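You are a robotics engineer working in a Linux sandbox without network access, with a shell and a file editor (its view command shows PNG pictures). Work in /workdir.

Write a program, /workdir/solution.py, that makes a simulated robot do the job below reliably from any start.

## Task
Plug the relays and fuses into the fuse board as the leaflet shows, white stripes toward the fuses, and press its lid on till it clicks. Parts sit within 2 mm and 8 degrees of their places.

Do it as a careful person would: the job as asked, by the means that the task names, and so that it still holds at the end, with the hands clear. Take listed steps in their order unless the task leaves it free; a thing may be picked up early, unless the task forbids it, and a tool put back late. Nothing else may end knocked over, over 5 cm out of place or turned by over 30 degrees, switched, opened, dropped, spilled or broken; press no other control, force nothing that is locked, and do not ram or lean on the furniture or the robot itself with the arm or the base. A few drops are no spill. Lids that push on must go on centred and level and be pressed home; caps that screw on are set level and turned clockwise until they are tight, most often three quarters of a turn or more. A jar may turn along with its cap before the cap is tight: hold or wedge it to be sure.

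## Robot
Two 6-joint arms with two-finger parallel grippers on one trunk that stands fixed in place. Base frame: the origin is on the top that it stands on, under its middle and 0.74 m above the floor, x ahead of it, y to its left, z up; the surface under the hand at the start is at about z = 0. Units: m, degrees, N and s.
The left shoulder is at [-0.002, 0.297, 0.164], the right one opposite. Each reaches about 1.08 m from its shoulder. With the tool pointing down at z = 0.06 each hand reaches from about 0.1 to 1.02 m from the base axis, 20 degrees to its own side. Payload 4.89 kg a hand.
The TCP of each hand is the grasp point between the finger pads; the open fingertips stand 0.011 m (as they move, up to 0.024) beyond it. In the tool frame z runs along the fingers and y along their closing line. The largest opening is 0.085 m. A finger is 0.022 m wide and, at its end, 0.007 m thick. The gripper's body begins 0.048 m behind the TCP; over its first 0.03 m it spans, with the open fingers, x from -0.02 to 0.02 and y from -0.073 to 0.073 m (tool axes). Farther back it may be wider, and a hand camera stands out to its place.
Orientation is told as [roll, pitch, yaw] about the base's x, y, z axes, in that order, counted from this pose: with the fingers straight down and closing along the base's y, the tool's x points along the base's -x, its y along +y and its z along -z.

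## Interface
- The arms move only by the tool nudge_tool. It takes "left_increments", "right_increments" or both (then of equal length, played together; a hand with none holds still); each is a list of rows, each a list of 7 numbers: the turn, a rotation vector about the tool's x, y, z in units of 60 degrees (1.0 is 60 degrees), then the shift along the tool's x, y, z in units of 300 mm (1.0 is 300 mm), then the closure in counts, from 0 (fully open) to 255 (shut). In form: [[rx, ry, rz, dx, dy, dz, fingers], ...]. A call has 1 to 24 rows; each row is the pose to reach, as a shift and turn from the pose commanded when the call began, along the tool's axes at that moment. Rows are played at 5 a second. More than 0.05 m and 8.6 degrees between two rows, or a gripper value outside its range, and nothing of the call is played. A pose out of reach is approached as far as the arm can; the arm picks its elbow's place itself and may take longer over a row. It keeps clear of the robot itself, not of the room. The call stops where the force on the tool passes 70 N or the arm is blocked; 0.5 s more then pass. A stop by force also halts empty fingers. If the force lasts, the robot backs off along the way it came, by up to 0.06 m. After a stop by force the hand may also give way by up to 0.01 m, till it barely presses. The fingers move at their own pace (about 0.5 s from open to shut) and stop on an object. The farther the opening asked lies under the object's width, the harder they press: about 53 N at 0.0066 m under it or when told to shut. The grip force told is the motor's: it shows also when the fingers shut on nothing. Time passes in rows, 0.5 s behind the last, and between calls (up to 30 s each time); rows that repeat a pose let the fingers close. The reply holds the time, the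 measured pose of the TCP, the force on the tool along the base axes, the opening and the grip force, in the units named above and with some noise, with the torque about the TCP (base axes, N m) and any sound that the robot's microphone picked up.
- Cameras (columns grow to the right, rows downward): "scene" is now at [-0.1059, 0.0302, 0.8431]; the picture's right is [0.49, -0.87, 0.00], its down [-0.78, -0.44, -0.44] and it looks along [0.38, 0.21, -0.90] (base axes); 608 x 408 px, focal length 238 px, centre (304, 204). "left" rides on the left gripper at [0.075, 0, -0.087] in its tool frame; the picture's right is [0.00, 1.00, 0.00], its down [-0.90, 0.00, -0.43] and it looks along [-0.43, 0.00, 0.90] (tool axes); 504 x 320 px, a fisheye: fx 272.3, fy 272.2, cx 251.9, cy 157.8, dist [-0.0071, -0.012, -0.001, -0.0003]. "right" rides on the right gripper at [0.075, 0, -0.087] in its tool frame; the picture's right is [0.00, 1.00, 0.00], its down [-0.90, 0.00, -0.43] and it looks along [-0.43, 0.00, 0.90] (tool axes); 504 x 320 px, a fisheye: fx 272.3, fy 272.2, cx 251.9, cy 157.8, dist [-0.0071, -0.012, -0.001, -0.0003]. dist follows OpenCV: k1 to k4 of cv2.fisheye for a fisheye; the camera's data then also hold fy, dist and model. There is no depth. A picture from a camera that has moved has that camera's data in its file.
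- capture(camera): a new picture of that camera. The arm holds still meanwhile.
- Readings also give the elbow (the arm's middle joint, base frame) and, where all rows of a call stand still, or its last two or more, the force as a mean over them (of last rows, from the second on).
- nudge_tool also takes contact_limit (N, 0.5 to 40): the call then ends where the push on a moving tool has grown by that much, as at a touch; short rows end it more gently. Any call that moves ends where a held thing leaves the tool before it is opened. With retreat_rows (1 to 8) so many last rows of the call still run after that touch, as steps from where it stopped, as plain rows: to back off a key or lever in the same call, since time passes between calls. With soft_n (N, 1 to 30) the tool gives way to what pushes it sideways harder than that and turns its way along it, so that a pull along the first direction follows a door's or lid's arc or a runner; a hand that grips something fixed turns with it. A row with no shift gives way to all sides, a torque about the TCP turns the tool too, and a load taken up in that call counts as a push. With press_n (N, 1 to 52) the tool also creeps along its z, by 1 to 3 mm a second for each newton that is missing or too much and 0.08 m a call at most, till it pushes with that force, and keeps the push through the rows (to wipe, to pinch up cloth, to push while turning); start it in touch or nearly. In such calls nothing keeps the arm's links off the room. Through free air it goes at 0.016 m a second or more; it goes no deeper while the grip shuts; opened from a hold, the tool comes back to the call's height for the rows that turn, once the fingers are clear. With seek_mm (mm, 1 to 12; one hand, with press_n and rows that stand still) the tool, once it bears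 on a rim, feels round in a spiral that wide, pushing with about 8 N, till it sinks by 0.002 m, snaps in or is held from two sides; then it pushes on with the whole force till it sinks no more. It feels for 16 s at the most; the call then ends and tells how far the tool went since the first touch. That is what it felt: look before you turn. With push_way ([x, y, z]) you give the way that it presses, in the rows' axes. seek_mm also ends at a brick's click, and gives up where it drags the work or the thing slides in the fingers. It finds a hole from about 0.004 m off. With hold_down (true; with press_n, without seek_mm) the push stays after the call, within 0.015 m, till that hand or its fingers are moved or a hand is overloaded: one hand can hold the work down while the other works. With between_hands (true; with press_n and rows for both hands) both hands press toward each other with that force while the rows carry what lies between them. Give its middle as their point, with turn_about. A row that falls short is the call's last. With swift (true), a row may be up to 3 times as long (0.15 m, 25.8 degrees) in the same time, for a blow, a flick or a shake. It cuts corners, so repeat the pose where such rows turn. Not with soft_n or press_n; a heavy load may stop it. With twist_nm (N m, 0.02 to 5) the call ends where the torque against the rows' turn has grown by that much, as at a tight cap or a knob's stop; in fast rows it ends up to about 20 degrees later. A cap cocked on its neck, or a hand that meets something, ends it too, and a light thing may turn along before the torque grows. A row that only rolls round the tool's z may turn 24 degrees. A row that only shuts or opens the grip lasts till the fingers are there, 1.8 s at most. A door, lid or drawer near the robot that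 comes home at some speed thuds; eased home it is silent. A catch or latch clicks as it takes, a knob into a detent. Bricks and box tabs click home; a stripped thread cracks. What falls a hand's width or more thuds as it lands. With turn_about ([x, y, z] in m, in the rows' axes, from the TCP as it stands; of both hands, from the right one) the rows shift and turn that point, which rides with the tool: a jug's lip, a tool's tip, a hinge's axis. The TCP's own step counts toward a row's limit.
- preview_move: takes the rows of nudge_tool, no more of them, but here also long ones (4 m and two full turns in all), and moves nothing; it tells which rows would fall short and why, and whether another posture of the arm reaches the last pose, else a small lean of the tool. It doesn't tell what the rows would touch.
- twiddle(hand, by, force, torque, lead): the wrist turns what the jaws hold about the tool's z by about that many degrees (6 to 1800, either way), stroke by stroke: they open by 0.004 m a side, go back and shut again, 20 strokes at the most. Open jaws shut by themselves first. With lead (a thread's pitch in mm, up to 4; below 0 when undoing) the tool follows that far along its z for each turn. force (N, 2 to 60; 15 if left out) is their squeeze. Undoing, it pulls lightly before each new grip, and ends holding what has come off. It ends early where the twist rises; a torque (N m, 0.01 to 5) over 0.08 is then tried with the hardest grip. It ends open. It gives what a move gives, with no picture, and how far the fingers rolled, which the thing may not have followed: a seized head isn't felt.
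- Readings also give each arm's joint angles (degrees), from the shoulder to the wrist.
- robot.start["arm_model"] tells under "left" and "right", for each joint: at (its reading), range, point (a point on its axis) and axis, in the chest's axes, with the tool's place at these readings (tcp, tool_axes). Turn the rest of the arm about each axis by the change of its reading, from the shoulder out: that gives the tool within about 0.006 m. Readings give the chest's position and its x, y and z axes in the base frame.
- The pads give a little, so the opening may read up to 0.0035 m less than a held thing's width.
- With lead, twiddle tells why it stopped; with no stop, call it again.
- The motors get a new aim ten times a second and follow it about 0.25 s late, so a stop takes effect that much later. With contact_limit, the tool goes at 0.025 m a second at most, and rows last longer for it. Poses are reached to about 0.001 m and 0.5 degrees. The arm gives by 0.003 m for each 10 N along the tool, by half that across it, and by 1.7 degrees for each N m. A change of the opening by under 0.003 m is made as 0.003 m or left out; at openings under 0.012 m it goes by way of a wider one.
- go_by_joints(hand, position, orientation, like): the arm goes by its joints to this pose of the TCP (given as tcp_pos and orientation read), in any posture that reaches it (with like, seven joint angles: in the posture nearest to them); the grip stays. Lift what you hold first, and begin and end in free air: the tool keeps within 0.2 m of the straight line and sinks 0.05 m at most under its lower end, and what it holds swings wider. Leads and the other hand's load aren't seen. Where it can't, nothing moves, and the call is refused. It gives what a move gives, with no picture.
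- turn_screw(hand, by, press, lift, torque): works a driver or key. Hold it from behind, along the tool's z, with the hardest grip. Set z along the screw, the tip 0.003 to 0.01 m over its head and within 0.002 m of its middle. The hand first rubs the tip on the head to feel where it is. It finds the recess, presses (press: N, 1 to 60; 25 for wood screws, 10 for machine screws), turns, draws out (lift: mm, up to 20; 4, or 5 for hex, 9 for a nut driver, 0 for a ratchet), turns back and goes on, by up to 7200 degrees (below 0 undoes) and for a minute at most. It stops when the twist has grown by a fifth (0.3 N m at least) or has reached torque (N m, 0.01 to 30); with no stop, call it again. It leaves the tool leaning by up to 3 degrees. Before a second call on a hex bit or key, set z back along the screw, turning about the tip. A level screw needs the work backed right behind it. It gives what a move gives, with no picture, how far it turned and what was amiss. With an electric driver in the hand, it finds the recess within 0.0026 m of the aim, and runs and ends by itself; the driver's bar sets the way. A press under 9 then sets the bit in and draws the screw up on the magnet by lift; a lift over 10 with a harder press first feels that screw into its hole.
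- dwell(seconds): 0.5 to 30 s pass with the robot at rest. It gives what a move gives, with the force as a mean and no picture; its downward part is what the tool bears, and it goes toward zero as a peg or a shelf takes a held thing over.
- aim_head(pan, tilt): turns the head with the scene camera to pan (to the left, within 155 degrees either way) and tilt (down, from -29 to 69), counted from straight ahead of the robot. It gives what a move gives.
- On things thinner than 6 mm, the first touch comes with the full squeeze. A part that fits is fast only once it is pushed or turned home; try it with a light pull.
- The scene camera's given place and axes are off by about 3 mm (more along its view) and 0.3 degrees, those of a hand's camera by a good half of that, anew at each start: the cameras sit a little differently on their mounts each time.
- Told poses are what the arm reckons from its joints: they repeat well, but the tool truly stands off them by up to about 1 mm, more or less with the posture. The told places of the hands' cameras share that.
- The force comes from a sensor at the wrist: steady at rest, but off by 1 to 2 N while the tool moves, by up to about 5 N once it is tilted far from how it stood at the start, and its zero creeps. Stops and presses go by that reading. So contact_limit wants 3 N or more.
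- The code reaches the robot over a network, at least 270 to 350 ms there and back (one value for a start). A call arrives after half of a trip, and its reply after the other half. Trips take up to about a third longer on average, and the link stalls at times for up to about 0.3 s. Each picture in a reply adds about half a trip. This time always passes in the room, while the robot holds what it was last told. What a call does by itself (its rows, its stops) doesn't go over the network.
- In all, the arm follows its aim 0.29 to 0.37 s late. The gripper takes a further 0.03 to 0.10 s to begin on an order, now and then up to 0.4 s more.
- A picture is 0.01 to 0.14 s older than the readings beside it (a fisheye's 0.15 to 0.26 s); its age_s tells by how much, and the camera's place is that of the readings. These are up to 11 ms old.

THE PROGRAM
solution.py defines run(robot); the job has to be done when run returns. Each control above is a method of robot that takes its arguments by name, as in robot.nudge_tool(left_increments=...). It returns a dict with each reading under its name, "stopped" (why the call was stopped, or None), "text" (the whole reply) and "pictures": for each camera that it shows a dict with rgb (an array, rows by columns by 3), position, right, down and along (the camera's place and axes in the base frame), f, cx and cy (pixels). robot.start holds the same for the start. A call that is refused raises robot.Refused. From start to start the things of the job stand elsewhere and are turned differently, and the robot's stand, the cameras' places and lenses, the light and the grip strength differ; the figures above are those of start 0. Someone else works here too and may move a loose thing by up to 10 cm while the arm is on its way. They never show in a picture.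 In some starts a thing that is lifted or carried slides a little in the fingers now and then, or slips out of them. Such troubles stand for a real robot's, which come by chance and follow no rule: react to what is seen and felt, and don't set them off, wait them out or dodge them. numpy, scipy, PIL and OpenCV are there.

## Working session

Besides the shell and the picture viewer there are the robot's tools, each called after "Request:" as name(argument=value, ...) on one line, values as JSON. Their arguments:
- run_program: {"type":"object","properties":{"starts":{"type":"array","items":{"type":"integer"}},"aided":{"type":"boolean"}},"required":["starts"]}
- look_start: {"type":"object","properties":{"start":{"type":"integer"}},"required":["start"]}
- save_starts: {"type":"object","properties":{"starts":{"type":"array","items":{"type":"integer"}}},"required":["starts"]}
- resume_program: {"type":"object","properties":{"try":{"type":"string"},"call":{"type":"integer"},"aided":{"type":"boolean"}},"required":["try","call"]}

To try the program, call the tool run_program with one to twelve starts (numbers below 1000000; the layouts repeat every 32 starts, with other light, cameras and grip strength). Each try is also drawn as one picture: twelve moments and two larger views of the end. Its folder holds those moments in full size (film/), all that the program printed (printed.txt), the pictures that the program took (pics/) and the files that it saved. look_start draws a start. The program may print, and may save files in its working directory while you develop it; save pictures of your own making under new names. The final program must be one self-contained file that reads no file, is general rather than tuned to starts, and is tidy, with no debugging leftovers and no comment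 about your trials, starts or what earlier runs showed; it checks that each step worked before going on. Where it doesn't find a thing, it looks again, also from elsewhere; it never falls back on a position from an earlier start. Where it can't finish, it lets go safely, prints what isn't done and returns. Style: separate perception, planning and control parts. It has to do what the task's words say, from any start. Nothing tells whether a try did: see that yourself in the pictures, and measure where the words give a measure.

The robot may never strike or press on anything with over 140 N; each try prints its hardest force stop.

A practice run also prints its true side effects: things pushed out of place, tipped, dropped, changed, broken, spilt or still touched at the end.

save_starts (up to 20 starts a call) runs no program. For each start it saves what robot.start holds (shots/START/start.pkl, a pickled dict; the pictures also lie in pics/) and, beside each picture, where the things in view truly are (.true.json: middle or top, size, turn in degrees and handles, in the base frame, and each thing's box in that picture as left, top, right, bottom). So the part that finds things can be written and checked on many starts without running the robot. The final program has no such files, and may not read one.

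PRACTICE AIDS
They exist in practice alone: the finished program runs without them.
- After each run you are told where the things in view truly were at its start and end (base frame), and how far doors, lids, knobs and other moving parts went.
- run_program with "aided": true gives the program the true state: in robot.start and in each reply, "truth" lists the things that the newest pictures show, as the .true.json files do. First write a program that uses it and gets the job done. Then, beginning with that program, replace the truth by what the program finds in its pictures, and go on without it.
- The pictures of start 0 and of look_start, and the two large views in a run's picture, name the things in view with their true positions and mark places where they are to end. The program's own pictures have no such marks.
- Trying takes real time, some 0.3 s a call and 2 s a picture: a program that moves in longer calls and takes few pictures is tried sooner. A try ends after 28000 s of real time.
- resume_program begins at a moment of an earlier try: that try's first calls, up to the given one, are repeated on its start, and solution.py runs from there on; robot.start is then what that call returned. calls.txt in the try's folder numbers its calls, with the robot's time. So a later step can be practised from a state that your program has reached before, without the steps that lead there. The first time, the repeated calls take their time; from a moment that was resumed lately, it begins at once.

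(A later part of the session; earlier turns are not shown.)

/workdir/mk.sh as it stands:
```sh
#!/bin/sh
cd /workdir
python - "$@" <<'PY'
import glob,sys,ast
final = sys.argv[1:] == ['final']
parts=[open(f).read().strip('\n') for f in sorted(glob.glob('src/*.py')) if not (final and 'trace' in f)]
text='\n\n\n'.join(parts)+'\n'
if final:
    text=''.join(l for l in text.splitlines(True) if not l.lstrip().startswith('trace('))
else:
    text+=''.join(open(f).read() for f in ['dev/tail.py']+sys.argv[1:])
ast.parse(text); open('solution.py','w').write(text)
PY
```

View /workdir/runs/034_start25/film.png

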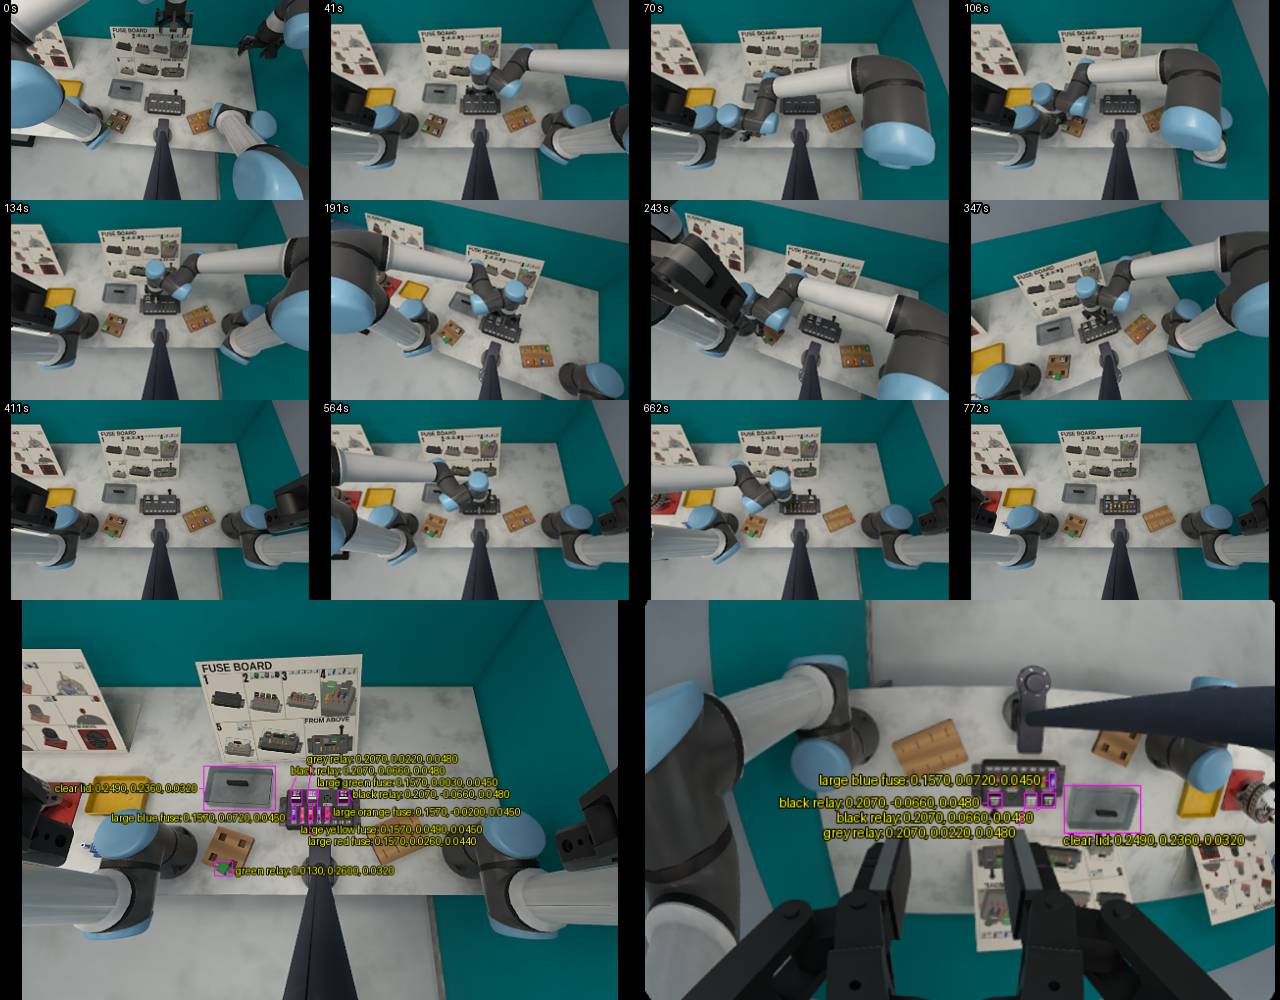

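```bash
cd /workdir && python - <<'E'
from PIL import Image
d='runs/034_start25/pics/'
names=['094_right','138_right','141_right','153_right','156_right','159_right']
W=Image.new('RGB',(504*2*2,320*2*3))
for i,n in enumerate(names):
    W.paste(Image.open(d+n+'.png').resize((1008,640),Image.LANCZOS),((i%2)*1008,(i//2)*640))
W.resize((1512,1440),Image.LANCZOS).save('/tmp/m.png')
E
cat src/60_arm.py
```

```text
# ----------------------------------------------------------------------------
# Control: one arm
# ----------------------------------------------------------------------------

WIDE_OPEN = 0.085
GIVE = 0.37 * MM  # of the arm, for each newton along the tool
FOLDED = np.array([50.0, 0, 25, 25, 90, 50])
PARKED = np.array([90.0, 0, 25, 25, 90, 90])


class Arm:
    """Moves one arm, and keeps what is known of it: its readings, its aim, its load and its camera."""

    def __init__(self, robot, side):
        self.robot, self.side = robot, side
        self.chain = Chain(robot.start, side)
        self.base = self.chain.points[0]
        self.inward = 90 if side == "right" else -90
        self.read(robot.start)
        self.aim, self.closure = self.pose, 0.0
        self.load, self.origin, self.clicked = None, None, False
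        self.mount = inverse(self.pose) @ View(robot.start["pictures"][side]).pose
        self.board = None

    def read(self, reply):
        turn = Rotation.from_euler("xyz", reply[self.side + "_orientation"], degrees=True)
        self.pose = pose_of(reply[self.side + "_tcp_pos"], turn.as_matrix() @ FINGERS_DOWN)
        self.angles = np.array(reply[self.side + "_joint angles"])[self.chain.used]
        self.force = np.array(reply.get(self.side + "_mean force", reply[self.side + "_wrist_force"]))
        self.opening = reply[self.side + "_gripper_width"]

    @property
    def height(self):
        return self.pose[2, 3]

    def rows(self, poses):
        steps = [step_between(self.aim, pose) for pose in poses]
        return {self.side + "_increments": [[*map(float, np.r_[step[3:] / 60, step[:3] / 0.3]), self.closure]
                                            for step in steps]}

    def play(self, poses, **options):
        """Plays one call's rows and gives the reply."""
        reply = self.robot.nudge_tool(**self.rows(poses), **options)
        self.read(reply)
        self.clicked |= any(line.startswith("heard") and ("snap" in line or "click" in line)
                            for line in reply["text"].splitlines())
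        self.aim = self.pose if reply["stopped"] or "press_n" in options else poses[-1]
        return reply

    def follow(self, poses, **options):
        """Goes along the poses through free air and comes to rest."""
        poses = poses + poses[-1:] * 2
        for first in range(0, len(poses), 24):
            stopped = self.play(poses[first:first + 24], **options)["stopped"]
            distance, angle = gap_between(self.aim, self.pose)
            if stopped or distance > 0.006 or angle > 2:
                self.aim = self.pose
                raise Trouble(f"the {self.side} arm did not get there: {stopped or 'it fell short'}")
        self.aim = self.aim @ stepped(0.3 * step_between(self.aim, self.pose))

    def slide(self, goal, pace=0.045, **options):
        """Goes straight to the goal, by at most `pace` a row."""
        count = max(rows_between(self.aim, goal), math.ceil(gap_between(self.aim, goal)[0] / pace))
        self.follow(straight(self.aim, goal, count), **options)

    def rise(self, height, pace=0.045):
        self.slide(shifted(z=height) @ self.aim, pace)

    def settle(self, goal, **options):
        """Goes to the goal and takes out what is left of the miss across."""
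        self.slide(goal, **options)
        for _ in range(2):
            miss = goal[:3, 3] - self.pose[:3, 3]
            trace("settle", miss * 1e3)
            if np.abs(miss[:2]).max() < 0.65 * MM:
                break
            self.play([shifted(*0.7 * miss[:2]) @ self.aim] * 2)

    def swing(self, *stops):
        """Goes through these joint angles."""
        start = self.chain.solve(self.aim, self.angles)
        stops = [self.angles if start is None else start, *stops]
        self.follow([self.chain.links(angles)[0] for a, b in zip(stops, stops[1:]) for angles in self.chain.path(a, b)])

    def reaches(self, poses):
        """Whether the robot expects to get along these poses without meeting itself."""
        some = poses[::-1][::math.ceil(len(poses) / 24)][::-1]
        try:
            return "every row is in reach" in self.robot.preview_move(**self.rows(some))["text"]
        except self.robot.Refused:
            return False

    def set_opening(self, opening):
        closure = float(np.clip(255 * (1 - opening / WIDE_OPEN), 0, 255))
        if closure != self.closure:
            self.closure = closure
            self.play([self.aim] * 3)

    def holds(self):
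        return self.closure == 255 and self.opening > 0.003

    def look(self):
        """A picture from the hand's camera, in which the fingers screen what is behind them."""
        picture = self.robot.capture(camera=self.side)["pictures"][self.side]
        return View(picture, self.pose @ self.mount,
                    [box.grown(MM).at(self.pose) for box in finger_boxes(self.opening)])

    def stow(self):
        """Folds the arm away over the things on the bench. One that points outward is first turned straight ahead."""
        self.rise(max(0, 0.42 - self.aim[2, 3]))
        turn = max(self.angles[0], 0)
        self.swing(np.r_[turn, self.angles[1:5], turn], np.r_[turn, FOLDED[1:5], turn], PARKED)

    def push(self, height, force=0.0):
        """Bears down so as to press with this force if the tool comes to a stop at this height."""
        below = shifted(z=height - force * GIVE - self.aim[2, 3]) @ self.aim
        self.play(straight(self.aim, below, math.ceil(gap_between(self.aim, below)[0] / 0.002 + 1e-6)) + [below] * 2)
        trace("push", round(force), round((self.height - height) * 1e3, 1), self.force, self.clicked)

    def lower(self):
        """Goes down till the load bears on something."""
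        if self.force[2] < 4:
            self.play(straight(self.aim, shifted(z=-min(self.height, 0.4)) @ self.aim, 12), contact_limit=4)
        self.ease()

    def seek(self, force):
        """Feels round for the hole on whose rim the load bears, and pushes it in."""
        self.ease()
        self.play([self.aim] * 2, press_n=force, seek_mm=4, push_way=list(map(float, -UP @ self.aim[:3, :3])))
        trace("seek", self.pose[:3, 3] * 1e3, self.force, self.clicked)

    def ease(self):
        """Takes the push off."""
        self.play([shifted(z=self.height - self.aim[2, 3]) @ self.aim] * 3)

    def stands_pull(self):
        """Whether the load stays put under a light pull."""
        height = self.height
        self.push(height, -5)
        fast = self.height - height < 0.8 * MM
        self.ease()
        return fast
```

View /tmp/m.png

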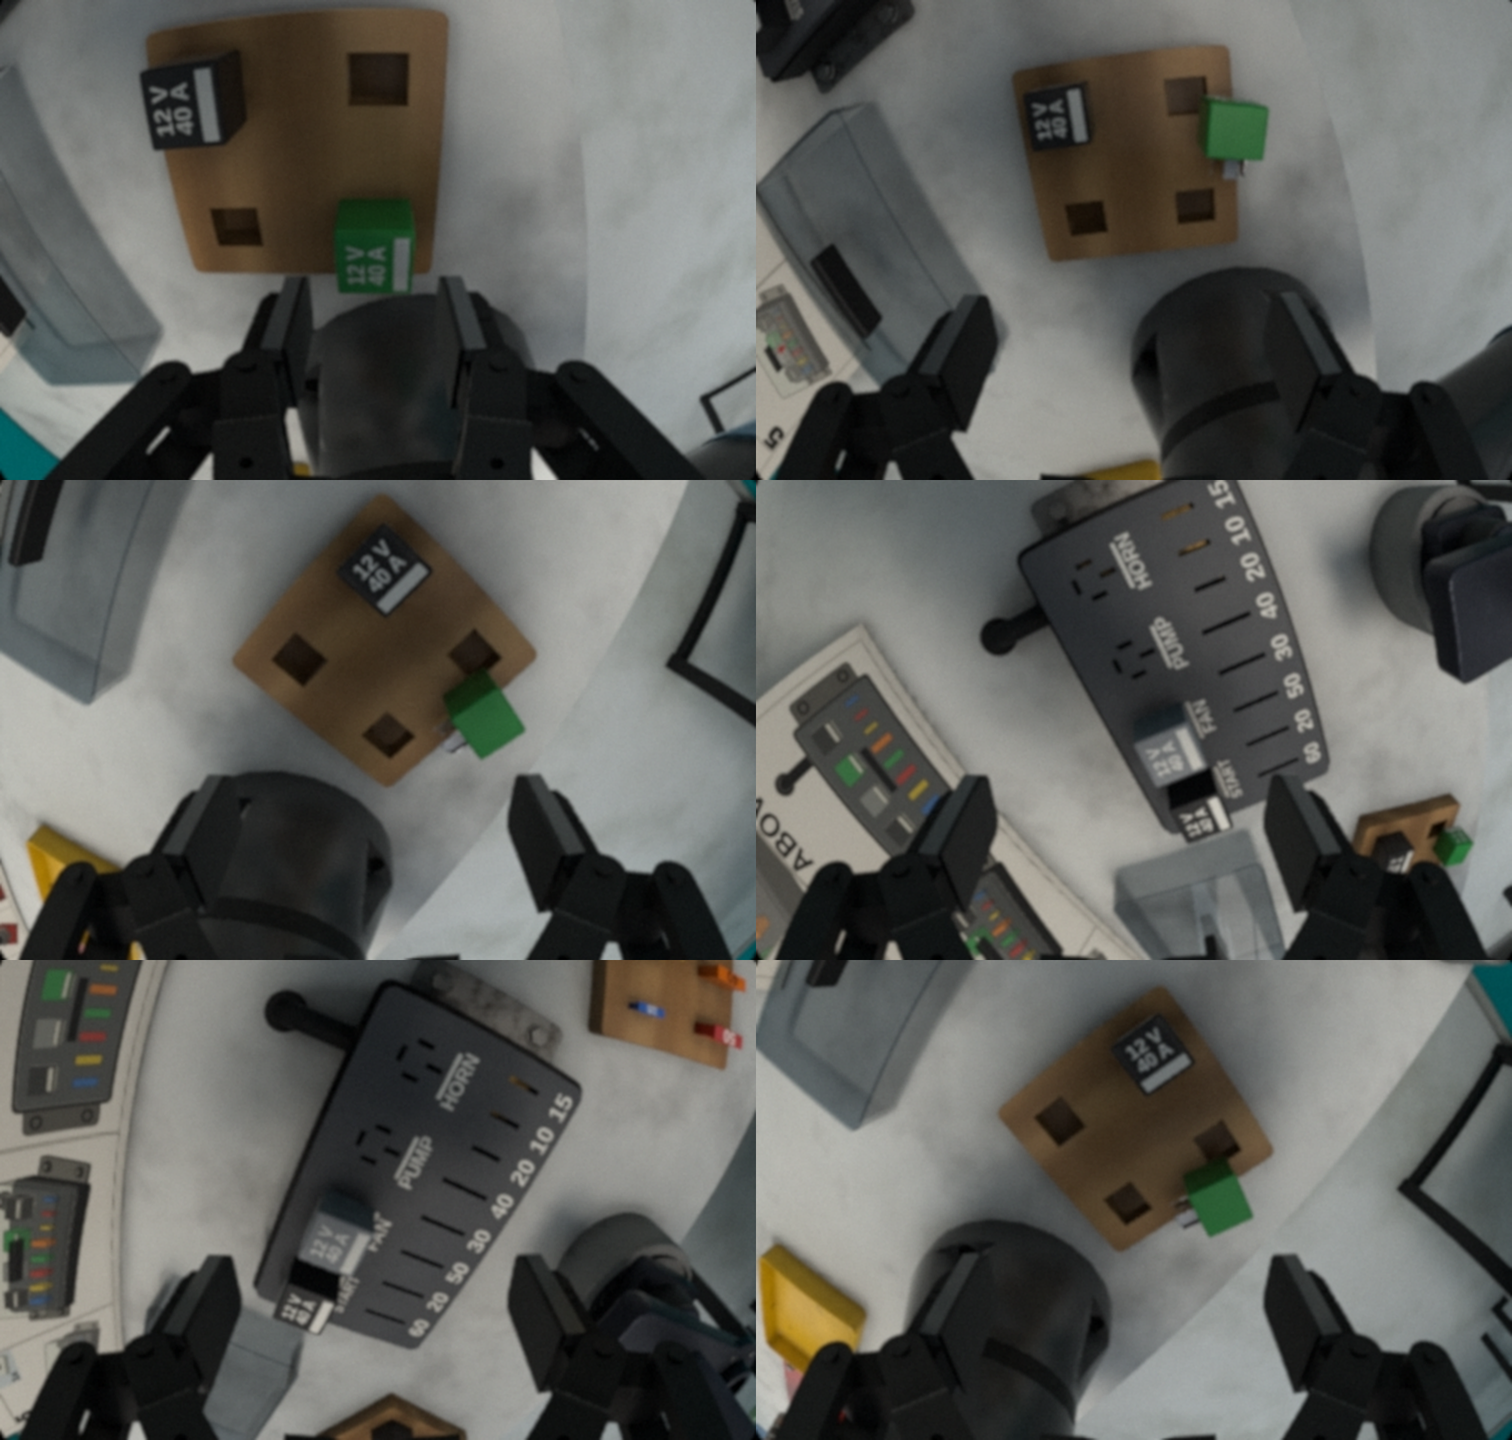

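```bash
cd /workdir && cp solution.py final_v3.py && cp -r src src_v3d && cat dev/tail.py && cat dev/mkdrop.sh && cat > /tmp/probe.py <<'E'
def run(robot):
    print(robot.start["text"])
    for t in robot.start.get("truth", []):
        if "green relay" in t["name"]:
            print(t)
E
cp /tmp/probe.py solution.py
```

```text
# ---- development harness
import pickle, time, traceback
np.set_printoptions(precision=2, suppress=True, linewidth=200)
_LOG = []
_OUT = []
def trace(*what):
    _OUT.append('[%d] ' % len(_LOG) + ' '.join('%.3f' % w if isinstance(w, (float, np.floating)) and abs(w) > 0.1 else '%.4f' % w if isinstance(w, (float, np.floating)) else str(w) for w in what))
class _Recorder:
    def __init__(self, robot):
        self.robot, self.start, self.Refused = robot, robot.start, robot.Refused
    def __getattr__(self, name):
        def call(**kw):
            began = time.time()
            try:
                reply = getattr(self.robot, name)(**kw)
            except self.Refused as e:
                _LOG.append((name, kw, str(e))); trace('REFUSED', name, str(e)[:200]); raise
            kept = dict(reply, real=time.time() - began, clock=began)
            if kept.get('pictures'):
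                kept['pictures'] = {c: dict(p, rgb=cv2.imencode('.png', p['rgb'])[1]) for c, p in kept['pictures'].items()}
            _LOG.append((name, kw, kept))
            tail = reply['text'].split('head pan')[-1].split('\n')[1:] if 'head pan' in reply['text'] else []
            if reply['stopped'] or (tail and tail != ['heard: snap']): trace('REPLY', name, reply['stopped'], tail)
            return reply
        return call
_run = run
def run(robot):
    began = time.time()
    try:
        _run(_Recorder(robot))
    except Exception:
        _OUT.append(traceback.format_exc()); print(traceback.format_exc()[-300:])
    finally:
        pickle.dump((robot.start, _LOG), open('log.pkl', 'wb'))
        open('trace.txt', 'w').write('\n'.join(_OUT) + '\nreal %.0f s\n' % (time.time() - began))
#!/bin/sh
cd /workdir; python - "$1" <<'PY'
import sys
open('tmp/drop_now.py','w').write(open('dev/drop.py').read().replace('__ARGS__',sys.argv[1]))
PY
./mk.sh tmp/drop_now.py
```

Request:
resume_program(try="034_start25", call=79, aided=true)

```text
start 25: the program ran to its end; ended at 157 s after 0 calls; force stops 0; side effects: none; picture: runs/035_start25/film.png
truly, at the start (base frame, m): large blue fuse middle [0.08, -0.25, 0.022], turned -67.0 degrees; large yellow fuse middle [0.121, -0.191, 0.022], turned -67.0 degrees; large red fuse middle [0.051, -0.179, 0.022], turned -67.0 degrees; large green fuse middle [0.15, -0.262, 0.022], turned -67.0 degrees; large orange fuse middle [0.066, -0.214, 0.022], turned -67.0 degrees; small yellow fuse middle [0.136, -0.227, 0.021], turned -67.0 degrees; small red fuse middle [0.095, -0.285, 0.021], turned -67.0 degrees; small blue fuse middle [0.107, -0.156, 0.021], turned -67.0 degrees; black relay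 middle [0.024, 0.235, 0.026], turned -109.0 degrees; grey relay middle [0.1, 0.273, 0.026], turned -109.0 degrees; green relay middle [0.044, 0.292, 0.026], turned -109.0 degrees; black relay middle [0.081, 0.216, 0.026], turned -109.0 degrees; clear lid middle [0.249, 0.236, 0.032], turned -93.0 degrees; fuse board leaflet middle [0.443, 0.098, 0.133], turned -86.0 degrees; fuse block middle [0.101, -0.221, 0.009], turned -67.0 degrees
truly, at the end (base frame, m): large blue fuse middle [0.08, -0.25, 0.022], turned -67.0 degrees; large yellow fuse middle [0.121, -0.191, 0.022], turned -67.0 degrees; large red fuse middle [0.051, -0.179, 0.022], turned -67.0 degrees; large green fuse middle [0.15, -0.262, 0.022], turned -67.0 degrees; large orange fuse middle [0.066, -0.214, 0.022], turned -67.0 degrees; small yellow fuse middle [0.136, -0.227, 0.021], turned -67.0 degrees; small red fuse middle [0.095, -0.285, 0.021], turned -67.0 degrees; small blue fuse middle [0.107, -0.156, 0.021], turned -67.0 degrees; black relay middle [0.207, 0.066, 0.048], turned -90.0 degrees; grey relay middle [0.207, 0.022, 0.048], turned -90.0 degrees; green relay middle [0.013, 0.26, 0.032], turned -27.0 degrees; black relay middle [0.081, 0.216, 0.026], turned -109.0 degrees; clear lid middle [0.249, 0.236, 0.032], turned -93.0 degrees; relay block middle [0.062, 0.254, 0.009], turned -109.0 degrees; fuse board leaflet middle [0.443, 0.098, 0.133], turned -86.0 degrees; scrap tray middle [0.225, 0.595, 0.015], turned -90.0 degrees
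time: 156.9
left_tcp_pos: [-0.0738, 0.1551, 0.7023]
left_orientation: [0.0, 0.0, 0.1]
left_wrist_force: [0.3, 0.2, 0.2]
left_torque: [-0.03, 0.04, -0.01]
left_gripper_width: 0.0853
left_finger_force: 0.1
left_joint angles: [90.0, -0.1, 0.0, 25.0, 25.0, 90.0, 90.0]
left_elbow: [0.053, 0.42, 0.5891]
right_tcp_pos: [0.1321, 0.1995, 0.1486]
right_orientation: [0.2, -7.6, 77.0]
right_wrist_force: [-0.5, 0.8, 0.4]
right_torque: [-0.12, -0.05, 0.01]
right_gripper_width: 0.0
right_finger_force: 39.2
right_joint angles: [70.5, 18.5, 0.0, 100.7, 126.8, 89.0, -6.4]
right_elbow: [0.098, -0.2899, 0.5671]
right joints allow a turn about the tool's z of: [180.0, -160.0]
chest position: [-0.0001, -0.0, 0.164]
chest axes: [[1.0, 0.0, 0.0], [0.0, 1.0, 0.0], [0.0, 0.0, 1.0]]
head pan, tilt: [0.1, 68.8]
stopped in row 6 (right hand): the held thing left the tool; the commanded pose is now the measured one
{'name': 'green relay', 'centre': [0.013, 0.26, 0.032], 'size': [0.028, 0.028, 0.037], 'yaw': -27.0, 'tilt': 90, 'foot_top_z': [0.018, 0.046]}
```

```bash
cd /workdir && cp final_v3.py solution.py && cat src/20_kit.py src/30_fit.py
```

```text
# ----------------------------------------------------------------------------
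# The kit: sizes, colours and the leaflet's plan
# ----------------------------------------------------------------------------

@dataclass(frozen=True)
class Shape:
    """A part's body, with its origin in the middle of the underside. Fingers close along its x."""
    length: float
    width: float
    height: float
    pins: float
    rounding: float
    keyed: bool = False

    @property
    def low(self):
        return np.array([-self.length / 2, -self.width / 2, 0])

    @property
    def high(self):
        return np.array([self.length / 2, self.width / 2, self.height])

    def box(self, pose):
        return Box(pose, self.low, self.high)


RELAY = Shape(28 * MM, 28 * MM, 26 * MM, 11 * MM, 2 * MM, keyed=True)
LARGE_FUSE = Shape(29.2 * MM, 8.9 * MM, 21.6 * MM, 12.7 * MM, 0.8 * MM)
SMALL_FUSE = Shape(19.1 * MM, 5.1 * MM, 12 * MM, 6.5 * MM, 0.5 * MM)
LID = Shape(114.6 * MM, 191 * MM, 44 * MM, 0.0, 4 * MM)
HANDLE = Shape(10 * MM, 60 * MM, 20 * MM, 0.0, 2 * MM)
BOARD = Shape(108 * MM, 184 * MM, 40 * MM, 0.0, 2 * MM)
BOARD_FLANGE = 24 * MM
STRIPE = (-9.5 * MM, 0.0, 5.4 * MM, 23.5 * MM)  # on a relay's top: x, y, length, width


@dataclass(frozen=True)
class Socket:
    """A place on the board, counted from the middle of its top, and the part that belongs there."""
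    name: str
    shape: Shape
    colour: str
    x: float
    y: float
    z: float = 0.0

    @property
    def place(self):
        return shifted(self.x, self.y, self.z)

    @property
    def depth(self):
        """How far the part goes in."""
        return self.shape.pins - self.z


RELAY_SOCKETS = [Socket(f"{name} relay", RELAY, colour, 26.8 * MM, y * MM) for name, colour, y in (
    ("START", "black", 66), ("FAN", "grey", 22), ("PUMP", "green", -22), ("HORN", "black", -66))]
FUSE_SOCKETS = [Socket(f"{name} fuse", shape, colour, -23.3 * MM, y * MM) for name, shape, colour, y in (
    ("large 40 A", LARGE_FUSE, "orange", -20), ("large 30 A", LARGE_FUSE, "green", 3),
    ("large 50 A", LARGE_FUSE, "red", 26), ("large 20 A", LARGE_FUSE, "yellow", 49),
    ("large 60 A", LARGE_FUSE, "blue", 72), ("small 15 A", SMALL_FUSE, "blue", -79),
    ("small 10 A", SMALL_FUSE, "red", -60), ("small 20 A", SMALL_FUSE, "yellow", -41))]
LID_SOCKET = Socket("lid", LID, "lid", 0.0, 0.0, -8 * MM)


@dataclass(frozen=True)
class Block:
    """A wooden block, in whose pockets the parts for these sockets stand."""
    shape: Shape
    pockets: tuple
    sockets: tuple


RELAY_BLOCK = Block(Shape(110 * MM, 110 * MM, 18 * MM, 0.0, 1 * MM),
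                    tuple(itertools.product((-30 * MM, 30 * MM), repeat=2)), tuple(RELAY_SOCKETS))
FUSE_BLOCK = Block(Shape(110 * MM, 156 * MM, 18 * MM, 0.0, 1 * MM),
                   tuple(itertools.product((-30 * MM, 30 * MM), (-57 * MM, -19 * MM, 19 * MM, 57 * MM))),
                   tuple(FUSE_SOCKETS))
BLOCKS = (RELAY_BLOCK, FUSE_BLOCK)

LEAFLET, WALL = "leaflet", "wall"
LEAFLET_FACE = np.array([[-0.095, 0.21, 0], [-0.095, -0.21, 0], [0.055, -0.21, 0.265], [0.055, 0.21, 0.265]])


class Colour(NamedTuple):
    """Ranges of hue, saturation and value, where the bench counts as white."""
    hue: tuple = (-999, 999)
    saturation: tuple = (-1, 0.27)
    value: tuple = (0.2, 9)


COLOURS = {
    "lid": Colour(value=(0.56, 0.86)), "handle": Colour(value=(-1, 0.42)),
    "black": Colour(value=(-1, 0.38)), "grey": Colour(value=(0.36, 0.8)),
    "red": Colour((-15, 14), (0.2, 2)), "orange": Colour((16, 27), (0.6, 2), (0.45, 9)),
    "yellow": Colour((39, 62), (0.35, 2)), "green": Colour((90, 155), (0.22, 2), (0.12, 9)),
    "blue": Colour((207, 245), (0.22, 2), (0.3, 9)), "wood": Colour((22, 38), (0.33, 0.64), (0.12, 9)),
}


@dataclass(eq=False)
class Part:
    """A relay, a fuse or the lid, and where it was last seen."""
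    shape: Shape
    colour: str
    pose: np.ndarray

    def box(self):
        return self.shape.box(self.pose)

    def suits(self, socket):
        return (self.shape, self.colour) == (socket.shape, socket.colour)


def fingertip(opening):
    """How far the fingertips stand beyond the TCP."""
    return math.sqrt(0.0575 ** 2 - (opening / 2 - 0.0055) ** 2) - 0.033


def finger_boxes(opening):
    """Boxes round the pads, their backs, the knuckles and the links, in the tool's axes."""
    half, tip = opening / 2, fingertip(opening)
    spans = [(0.011, half, half + 0.0075, tip - 0.038, tip), (0.008, half, half + 0.014, tip - 0.04, tip - 0.006),
             (0.019, half, half + 0.014, tip - 0.06, tip - 0.04), (0.012, half, half + 0.031, tip - 0.06, tip - 0.044),
             (0.018, half / 2, 0.066, -0.09, tip - 0.068)]
    return [Box(turned(z=side), np.array([-x, near, back]), np.array([x, far, front]))
            for x, near, far, back, front in spans for side in (0, 180)]

# ----------------------------------------------------------------------------
# Perception: pictures, and fitting the edges of a model to them
# ----------------------------------------------------------------------------

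WORK_AREA = Box(np.eye(4), np.array([-0.06, -0.42, 0]), np.array([0.56, 0.42, 0]))


class View:
    """One picture, with its camera's lens and pose."""

    def __init__(self, picture, pose=None, screens=()):
        self.rgb = picture["rgb"].astype(np.float32)
        axes = Rotation.from_matrix(np.column_stack([picture["right"], picture["down"], picture["along"]]))
        self.pose = pose_of(picture["position"], axes.as_matrix()) if pose is None else pose
        self.focal = np.array([picture["f"], picture.get("fy", picture["f"])])
        self.centre = np.array([picture["cx"], picture["cy"]])
        self.bend = np.r_[picture["dist"][::-1], 1.0] if picture.get("model") == "fisheye" else None
        self.screens = list(screens)
        self.tones = self.balanced()

    def balanced(self):
        """The picture's colours as shares of the bench's, which is the palest large thing in the work area."""
        image = cv2.GaussianBlur(self.rgb, (0, 0), 0.7) + 2
        pixels = grid_of((4, 4), np.subtract(image.shape[1::-1], 5), 4)
        points = self.on_level(pixels, 0.0)
        bench = self.in_sight(points) & (WORK_AREA.distance(points) < MM)
        colours = self.sample(pixels[bench if bench.sum() > 200 else slice(None)][None], image)[0]
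        darkest = colours.min(1)
        return image / np.median(colours[darkest >= np.median(darkest)], 0)

    def lens(self, points):
        """Pixels of points that are given in the camera's axes."""
        if self.bend is None:
            return self.centre + self.focal * points[..., :2] / np.maximum(points[..., 2:], 1e-6)
        radius = np.maximum(np.linalg.norm(points[..., :2], axis=-1, keepdims=True), 1e-9)
        angle = np.arctan2(radius, points[..., 2:])
        return self.centre + self.focal * points[..., :2] * angle * np.polyval(self.bend, angle ** 2) / radius

    def pixels(self, points):
        return self.lens(carry(inverse(self.pose), points))

    def rays(self, pixels):
        flat = (np.asarray(pixels, float) - self.centre) / self.focal
        depth = np.ones_like(flat[..., :1])
        if self.bend is not None:
            bent = np.maximum(np.linalg.norm(flat, axis=-1, keepdims=True), 1e-9)
            angle = bent
            for _ in range(6):
                angle = bent / np.polyval(self.bend, angle ** 2)
            flat, depth = flat * np.sin(angle) / bent, np.cos(angle)
        return unit(np.concatenate([flat, depth], -1)) @ self.pose[:3, :3].T

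    def on_level(self, pixels, height):
        """Where the rays of these pixels meet the level plane at this height."""
        rays, eye = self.rays(pixels), self.pose[:3, 3]
        return eye + rays * (height - eye[2]) / np.minimum(rays[..., 2:], -1e-3)

    def inside(self, pixels, margin=2):
        size = np.array(self.rgb.shape[1::-1])
        return np.all((pixels >= margin) & (pixels <= size - 1 - margin), axis=-1)

    def sample(self, pixels, image=None):
        image = self.rgb if image is None else image
        maps = pixels.reshape(len(pixels), -1, 2).astype(np.float32)
        values = cv2.remap(image, maps, None, cv2.INTER_CUBIC, borderMode=cv2.BORDER_REPLICATE)
        return values.reshape(pixels.shape[:-1] + image.shape[2:])

    def in_sight(self, points):
        """Which points lie in the picture and behind none of its screens."""
        free = self.inside(self.pixels(points))
        for box in self.screens:
            free &= ~box.hides(self.pose[:3, 3], points)
        return free

    def window(self, size):
        """A square of as many pixels as this length covers on the bench below the camera."""
        return np.ones((2 * round(size * self.focal[0] / self.pose[2, 3] / 2) + 1,) * 2)

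    def behind(self, boxes):
        """The same view, in which these boxes also hide what lies behind them."""
        view = copy.copy(self)
        view.screens = self.screens + list(boxes)
        return view


@dataclass
class Edges:
    """Points along a model's edges. Brightness, where known, rises along `brighter`."""
    point: np.ndarray
    along: np.ndarray
    brighter: np.ndarray

    def __add__(self, other):
        return Edges(*(np.vstack(pair) for pair in zip(vars(self).values(), vars(other).values())))

    def where(self, keep):
        return Edges(self.point[keep], self.along[keep], self.brighter[keep])

    def at(self, pose):
        return Edges(carry(pose, self.point), self.along @ pose[:3, :3].T, self.brighter @ pose[:3, :3].T)


NO_EDGES = Edges(*np.zeros((3, 0, 3)))


def line_edges(a, b, pitch, spare, brighter=(0, 0, 0)):
    """Edge points from a to b, leaving out `spare` at both ends."""
    a, b = np.asarray(a, float), np.asarray(b, float)
    length = np.linalg.norm(b - a)
    count = max(1, round((length - 2 * spare) / pitch))
    steps = spare + (length - 2 * spare) * (np.arange(count) + 0.5) / count
    along = np.tile((b - a) / length, (count, 1))
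    return Edges(a + steps[:, None] * along, along, np.tile(np.asarray(brighter, float), (count, 1)))


def patch_edges(x, y, length, width, shade, z=0.0, pitch=1.5 * MM):
    """The outline of a level rectangle that is brighter (shade 1) or darker (-1) than its surround."""
    edges, middle = NO_EDGES, np.array([x, y, z])
    half_x, half_y = np.array([length / 2, 0, 0]), np.array([0, width / 2, 0])
    for out, side in ((half_x, half_y), (-half_x, half_y), (half_y, half_x), (-half_y, half_x)):
        edges += line_edges(middle + out - side, middle + out + side, pitch, 0.7 * MM, -shade * unit(out))
    return edges


@dataclass
class Matches:
    """Model points, and the lines in the picture on which they were found."""
    point: np.ndarray
    pixel: np.ndarray
    normal: np.ndarray
    weight: np.ndarray


def normals_of(view, edges):
    """The way across each edge in the picture, and whether it gets brighter (1) or darker (-1) that way."""
    pixel = view.pixels(edges.point)
    normal = unit(view.pixels(edges.point + MM * edges.along) - pixel)[:, ::-1] * [1, -1]
    return normal, np.sign(np.round(((view.pixels(edges.point + MM * edges.brighter) - pixel) * normal).sum(1), 6))


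def match_edges(view, edges, pose, reach):
    """Seeks each edge point across its edge, up to `reach` pixels from where the pose puts it."""
    edges = edges.where(view.in_sight(carry(pose, edges.point)))
    if not len(edges.point):
        return Matches(edges.point, np.zeros((0, 2)), np.zeros((0, 2)), np.zeros(0))
    pixel = view.pixels(carry(pose, edges.point))
    normal, sign = normals_of(view, edges.at(pose))
    tangent = normal[:, ::-1] * [1, -1]
    offsets = np.arange(-reach - 2.5, reach + 2.6, 0.5)
    across = pixel[:, None] + offsets[:, None] * normal[:, None]
    profile = sum(view.sample(across + k * tangent[:, None]) for k in (-1, 0, 1)) / 3
    slope = ndimage.gaussian_filter1d(profile, 1.2, axis=1, order=1)[:, 4:-4] * 2
    offsets = offsets[4:-4]
    strength = np.where(sign[:, None] == 0, np.sqrt((slope ** 2).mean(2)), sign[:, None] * slope[..., 1:].mean(2))
    peak = (strength[:, 1:-1] >= strength[:, :-2]) & (strength[:, 1:-1] > strength[:, 2:])
    score = peak * np.sqrt(np.maximum(strength[:, 1:-1], 0)) * np.exp(-0.7 * (offsets[1:-1] / reach) ** 2)
    rows, best = np.arange(len(pixel)), score.argmax(1) + 1
    before, top, after = (strength[rows, best + k] for k in (-1, 0, 1))
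    found = offsets[best] + 0.25 * np.clip((before - after) / np.minimum(before - 2 * top + after, -1e-6), -1, 1)
    weight = (score.max(1) > 0) * top ** 2 / (top ** 2 + 4.0 ** 2)
    return Matches(edges.point, pixel + found[:, None] * normal, normal, weight)


@dataclass
class Fit:
    step: np.ndarray
    support: float
    pose: np.ndarray = None


def fit_step(views, model, seen_as, spread, reaches):
    """Finds the step, of about this spread, that best lays a model's edges on those in the views.

    model(eye) gives the edges that show from that point of the model's frame, and seen_as(step)
    the model's pose in each view's camera. Support is the share of the edges that was found.
    """
    spread, step = np.asarray(spread, float), np.zeros(len(spread))

    def misses(step):
        return np.concatenate([((view.lens(carry(pose, m.point)) - m.pixel) * m.normal).sum(1)
                               for view, pose, m in zip(views, seen_as(step), matches)])

    for reach in reaches:
        matches = [match_edges(view, model(inverse(pose)[:3, 3]), view.pose @ pose, reach)
                   for view, pose in zip(views, seen_as(step))]
        weight = np.concatenate([m.weight for m in matches])
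        for tolerance in (reach, reach / 2, reach / 4, reach / 4):
            miss = misses(step)
            slopes = np.column_stack([(misses(step + 0.01 * row) - miss) / 0.01 for row in np.diag(spread)])
            weighted = slopes.T * weight / (1 + (miss / tolerance) ** 2) ** 2
            stiffness = weighted @ slopes + np.eye(len(step))
            step = step - spread * np.linalg.solve(stiffness, weighted @ miss + step / spread)
    found = (np.abs(misses(step)) < 0.8) & (weight > 0.2)
    return Fit(step, found.sum() / max(len(found), 1))


def fit_pose(views, model, pose, spread, reaches=(5, 3, 2, 1.5)):
    """Refines the pose of a thing that stood still while the views were taken."""
    fit = fit_step(views, model, lambda step: [inverse(view.pose) @ pose @ stepped(step) for view in views],
                   spread, reaches)
    fit.pose = pose @ stepped(fit.step)
    return fit


def level_spread(shift, turn):
    """The spread of a step that keeps a thing level and at its height."""
    return [shift, shift, 0.01 * MM, 0.01, 0.01, turn]
```

```bash
cd /workdir && cat src/35_scene.py src/40_models.py
```

```text
# ----------------------------------------------------------------------------
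# Perception: colours, and where the large things stand in a view of the whole bench
# ----------------------------------------------------------------------------

def evened(view):
    """The view's tones with the slow changes of the light across the bench taken out."""
    light = cv2.morphologyEx(cv2.medianBlur(view.tones.mean(2), 5), cv2.MORPH_CLOSE, view.window(0.18))
    return view.tones / cv2.GaussianBlur(np.maximum(light, 0.6) / 1.03, (0, 0), 15)[..., None]


def likeness(tones, name):
    """How well each tone has this colour, from 0 to 1."""
    hsv = cv2.cvtColor(np.maximum(tones, 1e-3).astype(np.float32), cv2.COLOR_RGB2HSV)
    hsv[..., 0] = (hsv[..., 0] + 60) % 360 - 60
    low, high = np.array(COLOURS[name], np.float32).T
    return np.clip(0.5 + np.minimum(hsv - low, high - hsv) / np.float32([6, 0.1, 0.12]), 0, 1).prod(-1)


def top_points(shape, pitch):
    """Points on a shape's top, a little inside its outline."""
    return grid_of(shape.low + [pitch / 4, pitch / 4, shape.height], shape.high - [pitch / 4, pitch / 4, 0], pitch)


def loop_points(corners, pitch):
    return np.vstack([line_edges(a, b, pitch, 0).point for a, b in zip(corners, np.roll(corners, -1, 0))])


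def ring_points(shape, gap):
    """Points around a shape, at half its height."""
    corners = corners_of(shape.low[:2] - gap, shape.high[:2] + gap)[[0, 1, 3, 2]]
    return loop_points(np.c_[corners, np.full(4, shape.height / 2)], 0.02)


class Sighting(NamedTuple):
    pose: np.ndarray = None
    score: float = 0.0


def sweep(view, probes, turn, taken=()):
    """The pose on the bench at which all the probes read high, if there is one.

    A probe is an image and the points of the thing at which it is read. Yaws up to `turn` are
    tried, and places near the poses in `taken` are left out.
    """
    def best_of(places, yaws):
        readings = [[view.sample(view.pixels(places[:, None] + carry(turned(z=yaw), points)), image).mean(1)
                     for image, points in probes] for yaw in yaws]
        scores = np.maximum(readings, 0).prod(1) ** (1 / len(probes))
        row, column = np.unravel_index(scores.argmax(), scores.shape)
        return places[column], yaws[row], scores.max()

    rows, columns = np.indices(view.rgb.shape[:2])
    shown = view.in_sight(view.on_level(np.dstack([columns, rows]), 0.0))
    probes = [(image * shown, points) for image, points in probes]
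    places = WORK_AREA.points(0.015)
    for pose in taken:
        if pose is not None:
            places = places[np.linalg.norm(places[:, :2] - pose[:2, 3], axis=1) > 0.09]
    place, yaw, _ = best_of(places, np.arange(-turn, turn + 1, 9.0))
    near = np.array([0.016, 0.016, 0])
    place, yaw, score = best_of(grid_of(place - near, place + near, 0.002), yaw + np.arange(-12, 12.1, 1.5))
    trace("sweep", score)
    return Sighting(level_pose(*place, yaw), score) if score > 0.6 else Sighting()


def find_box(view, inside, shape, turn, taken, marks=(), flange=0.0, support=0.6):
    """Sights a box on the bench whose pixels are those of the image `inside`.

    Marks are further probes, and `support` is the share of its outline that has to show.
    """
    inside = cv2.GaussianBlur(inside, (0, 0), 2)
    around = ring_points(shape, np.array([0.008 + shape.height / 6, 0.008 + flange]))
    pose, score = sweep(view, [(inside, top_points(shape, 0.024)), (1 - inside, around), *marks], turn, taken)
    if pose is None:
        return Sighting()
    fit = fit_pose([view], outline_model(shape, 0.006), pose, level_spread(0.003, 3), (3, 2, 1.5))
    trace("box", fit.support)
    return Sighting(fit.pose, score) if fit.support >= support else Sighting()


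def find_blocks(view, tones, taken):
    """The poses of the two blocks. They look alike, so each is sought first once and the better pair is kept."""
    wood = cv2.morphologyEx(np.clip((tones[..., 0] - tones[..., 2]) / 0.25, 0, 1), cv2.MORPH_CLOSE, view.window(0.035))
    pairs = []
    for first, second in itertools.permutations(BLOCKS):
        one = find_box(view, wood, first.shape, 90, taken)
        pairs.append({first: one, second: find_box(view, wood, second.shape, 90, [*taken, one.pose])})
    best = max(pairs, key=lambda pair: sum(sighting.score for sighting in pair.values()))
    return {block: sighting.pose for block, sighting in best.items()}


def find_leaflet(view, tones):
    """The leaflet's pose, or None. Its paper is a little warmer than the bench."""
    warmth = tones[..., 0] - tones[..., 2]
    paper = np.clip((warmth - 0.015) / 0.05, 0, 1) * (warmth < 0.25)
    middle = LEAFLET_FACE.mean(0)
    margin, around = (loop_points(middle + scale * (LEAFLET_FACE - middle), 0.04) for scale in (0.95, 1.05))
    return sweep(view, [(paper, margin), (1 - paper, around)], 45).pose


def find_wall(view, tones):
    """The pose of the bench's end on the right, where a wall may stand."""
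    points = grid_of((0.28, -0.7, 0), (0.5, -0.4, 0), 0.005)
    seen = view.sample(view.pixels(points)[None], tones)[0]
    pale = seen.min(1) > 0.7 * seen.max(1)
    return shifted(y=-0.4 - 0.3 * pale.mean())


def find_board(view, tones, taken):
    """The board's pose, or None. It is dark, with white labels all over its top."""
    unlabelled = cv2.morphologyEx(tones.max(2), cv2.MORPH_OPEN, view.window(0.021))
    labels = np.clip(cv2.dilate(tones.min(2) - unlabelled, view.window(0.035)) / 0.2, 0, 1)
    return find_box(view, np.clip((0.66 - unlabelled) / 0.12, 0, 1), BOARD, 45, taken,
                    marks=[(labels, top_points(BOARD, 0.03))], flange=BOARD_FLANGE, support=0).pose


def find_lid(view, tones, taken):
    dark = likeness(tones, "handle")
    handle = (dark + cv2.dilate(dark, view.window(0.014))) / 2, top_points(HANDLE, 0.01) + 0.9 * LID.height * UP
    return find_box(view, likeness(tones, "lid"), LID, 90, taken, marks=[handle]).pose


def find_things(view, bases, board, wide):
    """The poses of the large things that show; of the leaflet and the wall only in a wide view.

    Nothing stands on the arms' bases. The board is bolted down, so its pose is given once it is known.
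    """
    tones = evened(view)
    board = find_board(view, tones, bases) if board is None else board
    taken = [*bases, board]
    things = {BOARD: board, LID: find_lid(view, tones, taken), **find_blocks(view, tones, taken)}
    if wide:
        things |= {LEAFLET: find_leaflet(view, tones), WALL: find_wall(view, tones)}
    return {thing: pose for thing, pose in things.items() if pose is not None}


# ----------------------------------------------------------------------------
# Perception: edge models of the things, and measuring them with a hand camera
# ----------------------------------------------------------------------------

NO_SHIFT = np.zeros((1, 3))


def box_edges(shape, eye, pitch, dark=False):
    """The edges of a rounded box that show from the eye. A dark box is darker than what is behind it."""
    middle, core = (shape.low + shape.high) / 2, (shape.high - shape.low) / 2 - shape.rounding
    edges = NO_EDGES
    for axis in range(3):
        along = np.eye(3)[axis] * core
        for signs in itertools.product((-1, 1), repeat=2):
            out = np.insert(signs, axis, 0)
            beyond = np.delete(out * (eye - middle) - core, axis)
            facing = beyond > shape.rounding
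            if facing.any():
                normal = out * np.insert(unit(np.ones(2) if facing.all() else np.abs(beyond[::-1])), axis, 0)
                line = middle + out * core + shape.rounding * normal
                edges += line_edges(line - along, line + along, pitch, 0.7 * MM, normal * (dark and not facing.all()))
    return edges


def outline_model(shape, pitch=0.004):
    def model(eye):
        edges = box_edges(shape, eye, pitch, dark=True)
        return edges.where(edges.brighter.any(1))
    return model


def part_model(shape):
    stripe = patch_edges(*STRIPE, 1, shape.height) if shape.keyed else NO_EDGES
    return lambda eye: box_edges(shape, eye, 1.5 * MM) + stripe.where(np.full(len(stripe.point), eye[2] > 0.04))


def handle_model(eye):
    return outline_model(HANDLE, 1.5 * MM)(eye - LID.height * UP).at(shifted(z=LID.height))


def lid_model(eye):
    return handle_model(eye) + outline_model(LID, 0.005)(eye)


def model_of(part):
    return lid_model if part.shape == LID else part_model(part.shape)


def board_marks():
    """The slots and white bars on the board's top."""
    slots_and_bar = ((8, 0, 2.3, 7.8, -1), (0, 8.4, 7.8, 2.3, -1), (0, -8.4, 7.8, 2.3, -1), (-8.3, 0, 7.8, 2.3, -1),
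                     (-15.85, 0, 2.3, 23.5, 1))
    marks = [(socket.x + x * MM, socket.y + y * MM, length * MM, width * MM, shade)
             for socket in RELAY_SOCKETS for x, y, length, width, shade in slots_and_bar]
    marks += [(socket.x, socket.y, socket.shape.length - 3.2 * MM, 2.3 * MM, -1) for socket in FUSE_SOCKETS]
    return sum((patch_edges(*mark) for mark in marks), NO_EDGES)


def mean_in_sight(view, points, values):
    """For each row of points, the mean of the values at those that show; NaN where too few do."""
    seen = view.in_sight(points)
    return np.where(seen.sum(-1) >= 6, (values * seen).sum(-1) / np.maximum(seen.sum(-1), 1), np.nan)


def mean_of_views(scores):
    """The mean of the views' scores, over the views that have one."""
    return np.nansum(scores, 0) / np.maximum(np.isfinite(scores).sum(0), 1)


def sharpness(view, model, pose, shifts=NO_SHIFT):
    """For each shift of the model from this pose, how much of its edges lies on edges in the picture."""
    edges = model(carry(inverse(pose), view.pose[:3, 3])).at(pose)
    normal, sign = normals_of(view, edges)
    points = shifts[:, None] + edges.point
    pixels = view.pixels(points)
    rise = view.sample(pixels + normal, view.tones) - view.sample(pixels - normal, view.tones)
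    strength = np.where(sign == 0, np.sqrt((rise ** 2).mean(-1)), np.maximum(sign * rise.mean(-1), 0))
    return mean_in_sight(view, points, strength / (strength + 0.06))


def fit_outline(views, model, pose):
    """Fits a large level thing whose place is known to a centimetre or two."""
    rough = fit_pose(views, model, pose, level_spread(0.01, 3), (20, 12))
    return fit_pose(views, model, rough.pose, level_spread(0.01, 3), (6, 3, 2))


def handle_contrast(views, poses):
    """For each of these poses of the lid's handle, how much darker it shows there than the lid around it."""
    probes = HANDLE.box(np.eye(4)).grown(-2 * MM).points(0.02), ring_points(HANDLE, 0.009) * [1, 1, 0]
    inside, around = (probe @ poses[:, :3, :3].swapaxes(1, 2) + poses[:, None, :3, 3] for probe in probes)
    contrast = np.zeros(len(poses))
    for view in views:
        light = np.log(view.tones.max(2) + 0.05)
        dark, pale = (np.percentile(view.sample(view.pixels(points), light), share, axis=1)
                      for points, share in ((inside, 70), (around, 30)))
        contrast += (pale - dark) * view.in_sight(inside.mean(1))
    return contrast


def fit_fallen_lid(views, guesses):
    """Fits a lid that lies tilted on something, near one of these poses on the bench.

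    Its handle is sought first, and the outline is then fitted from several rolls about the handle.
    """
    random, best = np.random.default_rng(0), shifted(z=LID.height + 0.025) @ np.array(guesses)
    for spread in ([0.03, 0.03, 0.018, 10, 10, 12], [0.005, 0.01, 0.003, 5, 5, 4]):
        steps = np.array([stepped(step) for step in random.normal(0, spread, (30000 // len(best), 6))])
        poses = (best[:, None] @ steps).reshape(-1, 4, 4)
        best = poses[handle_contrast(views, poses).argsort()[-100:]]
    starts = [handle @ turned(y=roll) @ shifted(z=-LID.height)
              for handle, roll in zip(best[::-2], itertools.cycle((0, 15, -15, 30, -30)))]
    fits = [fit_pose(views, lid_model, pose, [0.01] * 3 + [6] * 3, (16, 12, 8, 5, 3, 2)) for pose in starts]
    trace("fallen", np.sort([fit.support for fit in fits])[::-3])
    return max(fits, key=lambda fit: fit.support)


def calibrate(views, board):
    """Fits the board and the hand camera's true mounting at once, from views at several turns of the hand.

    Gives the pose of the board's top, the camera's correction, and the share of the marks found.
    """
    def fit_from(top):
        def seen_as(step):
            return [inverse(view.pose @ stepped(step[6:])) @ top @ stepped(step[:6]) for view in views]

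        board_spread, camera_spread = [5 * MM, 5 * MM, 0.01 * MM, 0.2, 0.2, 2], [2 * MM] * 3 + [0.3] * 3
        fit = fit_step(views, lambda eye: marks, seen_as, board_spread + camera_spread, (9, 6, 4, 3, 2, 1.5))
        trace("calibrate", fit.step * np.tile([1e3, 1e3, 1e3, 1, 1, 1], 2), fit.support)
        return top @ stepped(fit.step[:6]), stepped(fit.step[6:]), fit.support

    marks, rough = board_marks(), fit_outline(views, outline_model(BOARD), board).pose
    guesses = [board] + [rough @ shifted(x * MM, y * MM) for x, y in ((0, 0), (4, 0), (-4, 0), (0, 4), (0, -4))]
    return max((fit_from(guess @ shifted(z=BOARD.height)) for guess in guesses), key=lambda fit: fit[2])


def presence(view, part, shifts=NO_SHIFT):
    """For each shift of the part, how well its colour fills its outline in the picture and ends there."""
    outline = outline_model(part.shape, 3 * MM)(carry(inverse(part.pose), view.pose[:3, 3]))
    inside = part.box().grown(-1.2 * MM).points(part.shape.height / 4)
    around = carry(part.pose, outline.point + 2.5 * MM * outline.brighter)
    filled, spilled = (mean_in_sight(view, points, likeness(view.sample(view.pixels(points), view.tones), part.colour))
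                       for points in (shifts[:, None] + inside, shifts[:, None] + around))
    return filled - 0.7 * spilled


def agreement(views, part, shifts=NO_SHIFT):
    """For each shift of the part, how well the views that show it agree with it, from 0 to about 1."""
    edges = mean_of_views([sharpness(view, model_of(part), part.pose, shifts) for view in views])
    if part.shape == LID:
        return edges
    return (edges + mean_of_views([presence(view, part, shifts) for view in views])) / 2


def facing_by_stripe(views, pose):
    """A standing relay's pose, turned by as many quarters as puts its white stripe where it shows."""
    x, y, length, width = STRIPE
    middle, core = np.array([x, y, RELAY.height]), np.array([length / 5, width / 2.5, 0])
    stripe = grid_of(middle - core, middle + core, MM)

    def whiteness(pose):
        points = carry(pose, stripe)
        return sum(np.percentile(view.sample(view.pixels(points)[None]).min(-1), 15) for view in views)

    return max((pose @ turned(z=quarter) for quarter in (0, 90, 180, 270)), key=whiteness)


def read_pockets(views, block, pose):
    """For each pocket of the block at this pose, the part that stands in it, or None."""
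    parts = [[Part(socket.shape, socket.colour, pose @ shifted(*pocket, block.shape.height))
              for socket in block.sockets] for pocket in block.pockets]
    scores = np.array([[np.nanmax([0] + [presence(view, part)[0] for view in views]) for part in row] for row in parts])
    found = [parts[row][column] if scores[row, column] > 0.3 else None
             for row, column in zip(*linear_sum_assignment(-scores))]
    trace("scores", scores[linear_sum_assignment(-scores)])
    for part in found:
        if part is not None and part.shape.keyed:
            showing = [view for view in views if view.in_sight(part.pose[None, :3, 3])[0]]
            part.pose = facing_by_stripe(showing, part.pose)
    return found


def measure(views, part, reach, rise=0.0):
    """The exact pose of a part that stands level, up to `reach` beside its pose and `rise` above it; or None."""
    shifts = grid_of((-reach, -reach, 0), (reach, reach, rise), MM)
    pose = shifted(*shifts[agreement(views, part, shifts).argmax()]) @ part.pose
    fit = fit_pose(views, model_of(part), pose, level_spread(MM, 2), (3, 2, 1.5))
    score = agreement(views, replace(part, pose=fit.pose))[0]
    trace("measure", part.colour, step_between(part.pose, fit.pose) * [1e3, 1e3, 1e3, 1, 1, 1], fit.support, score)
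    return fit.pose if fit.support + score > (1.0 if part.shape.keyed else 0.85) else None


def slide_of(view, part):
    """How far a held part has slid down from where it should be."""
    slides = np.arange(-3, 15, 0.5) * MM
    scores = agreement([view], part, -slides[:, None] * UP)
    slide = slides[scores.argmax()]
    trace("slide", slide * 1e3, scores.max())
    return slide if abs(slide) > 1.6 * MM else 0.0
```

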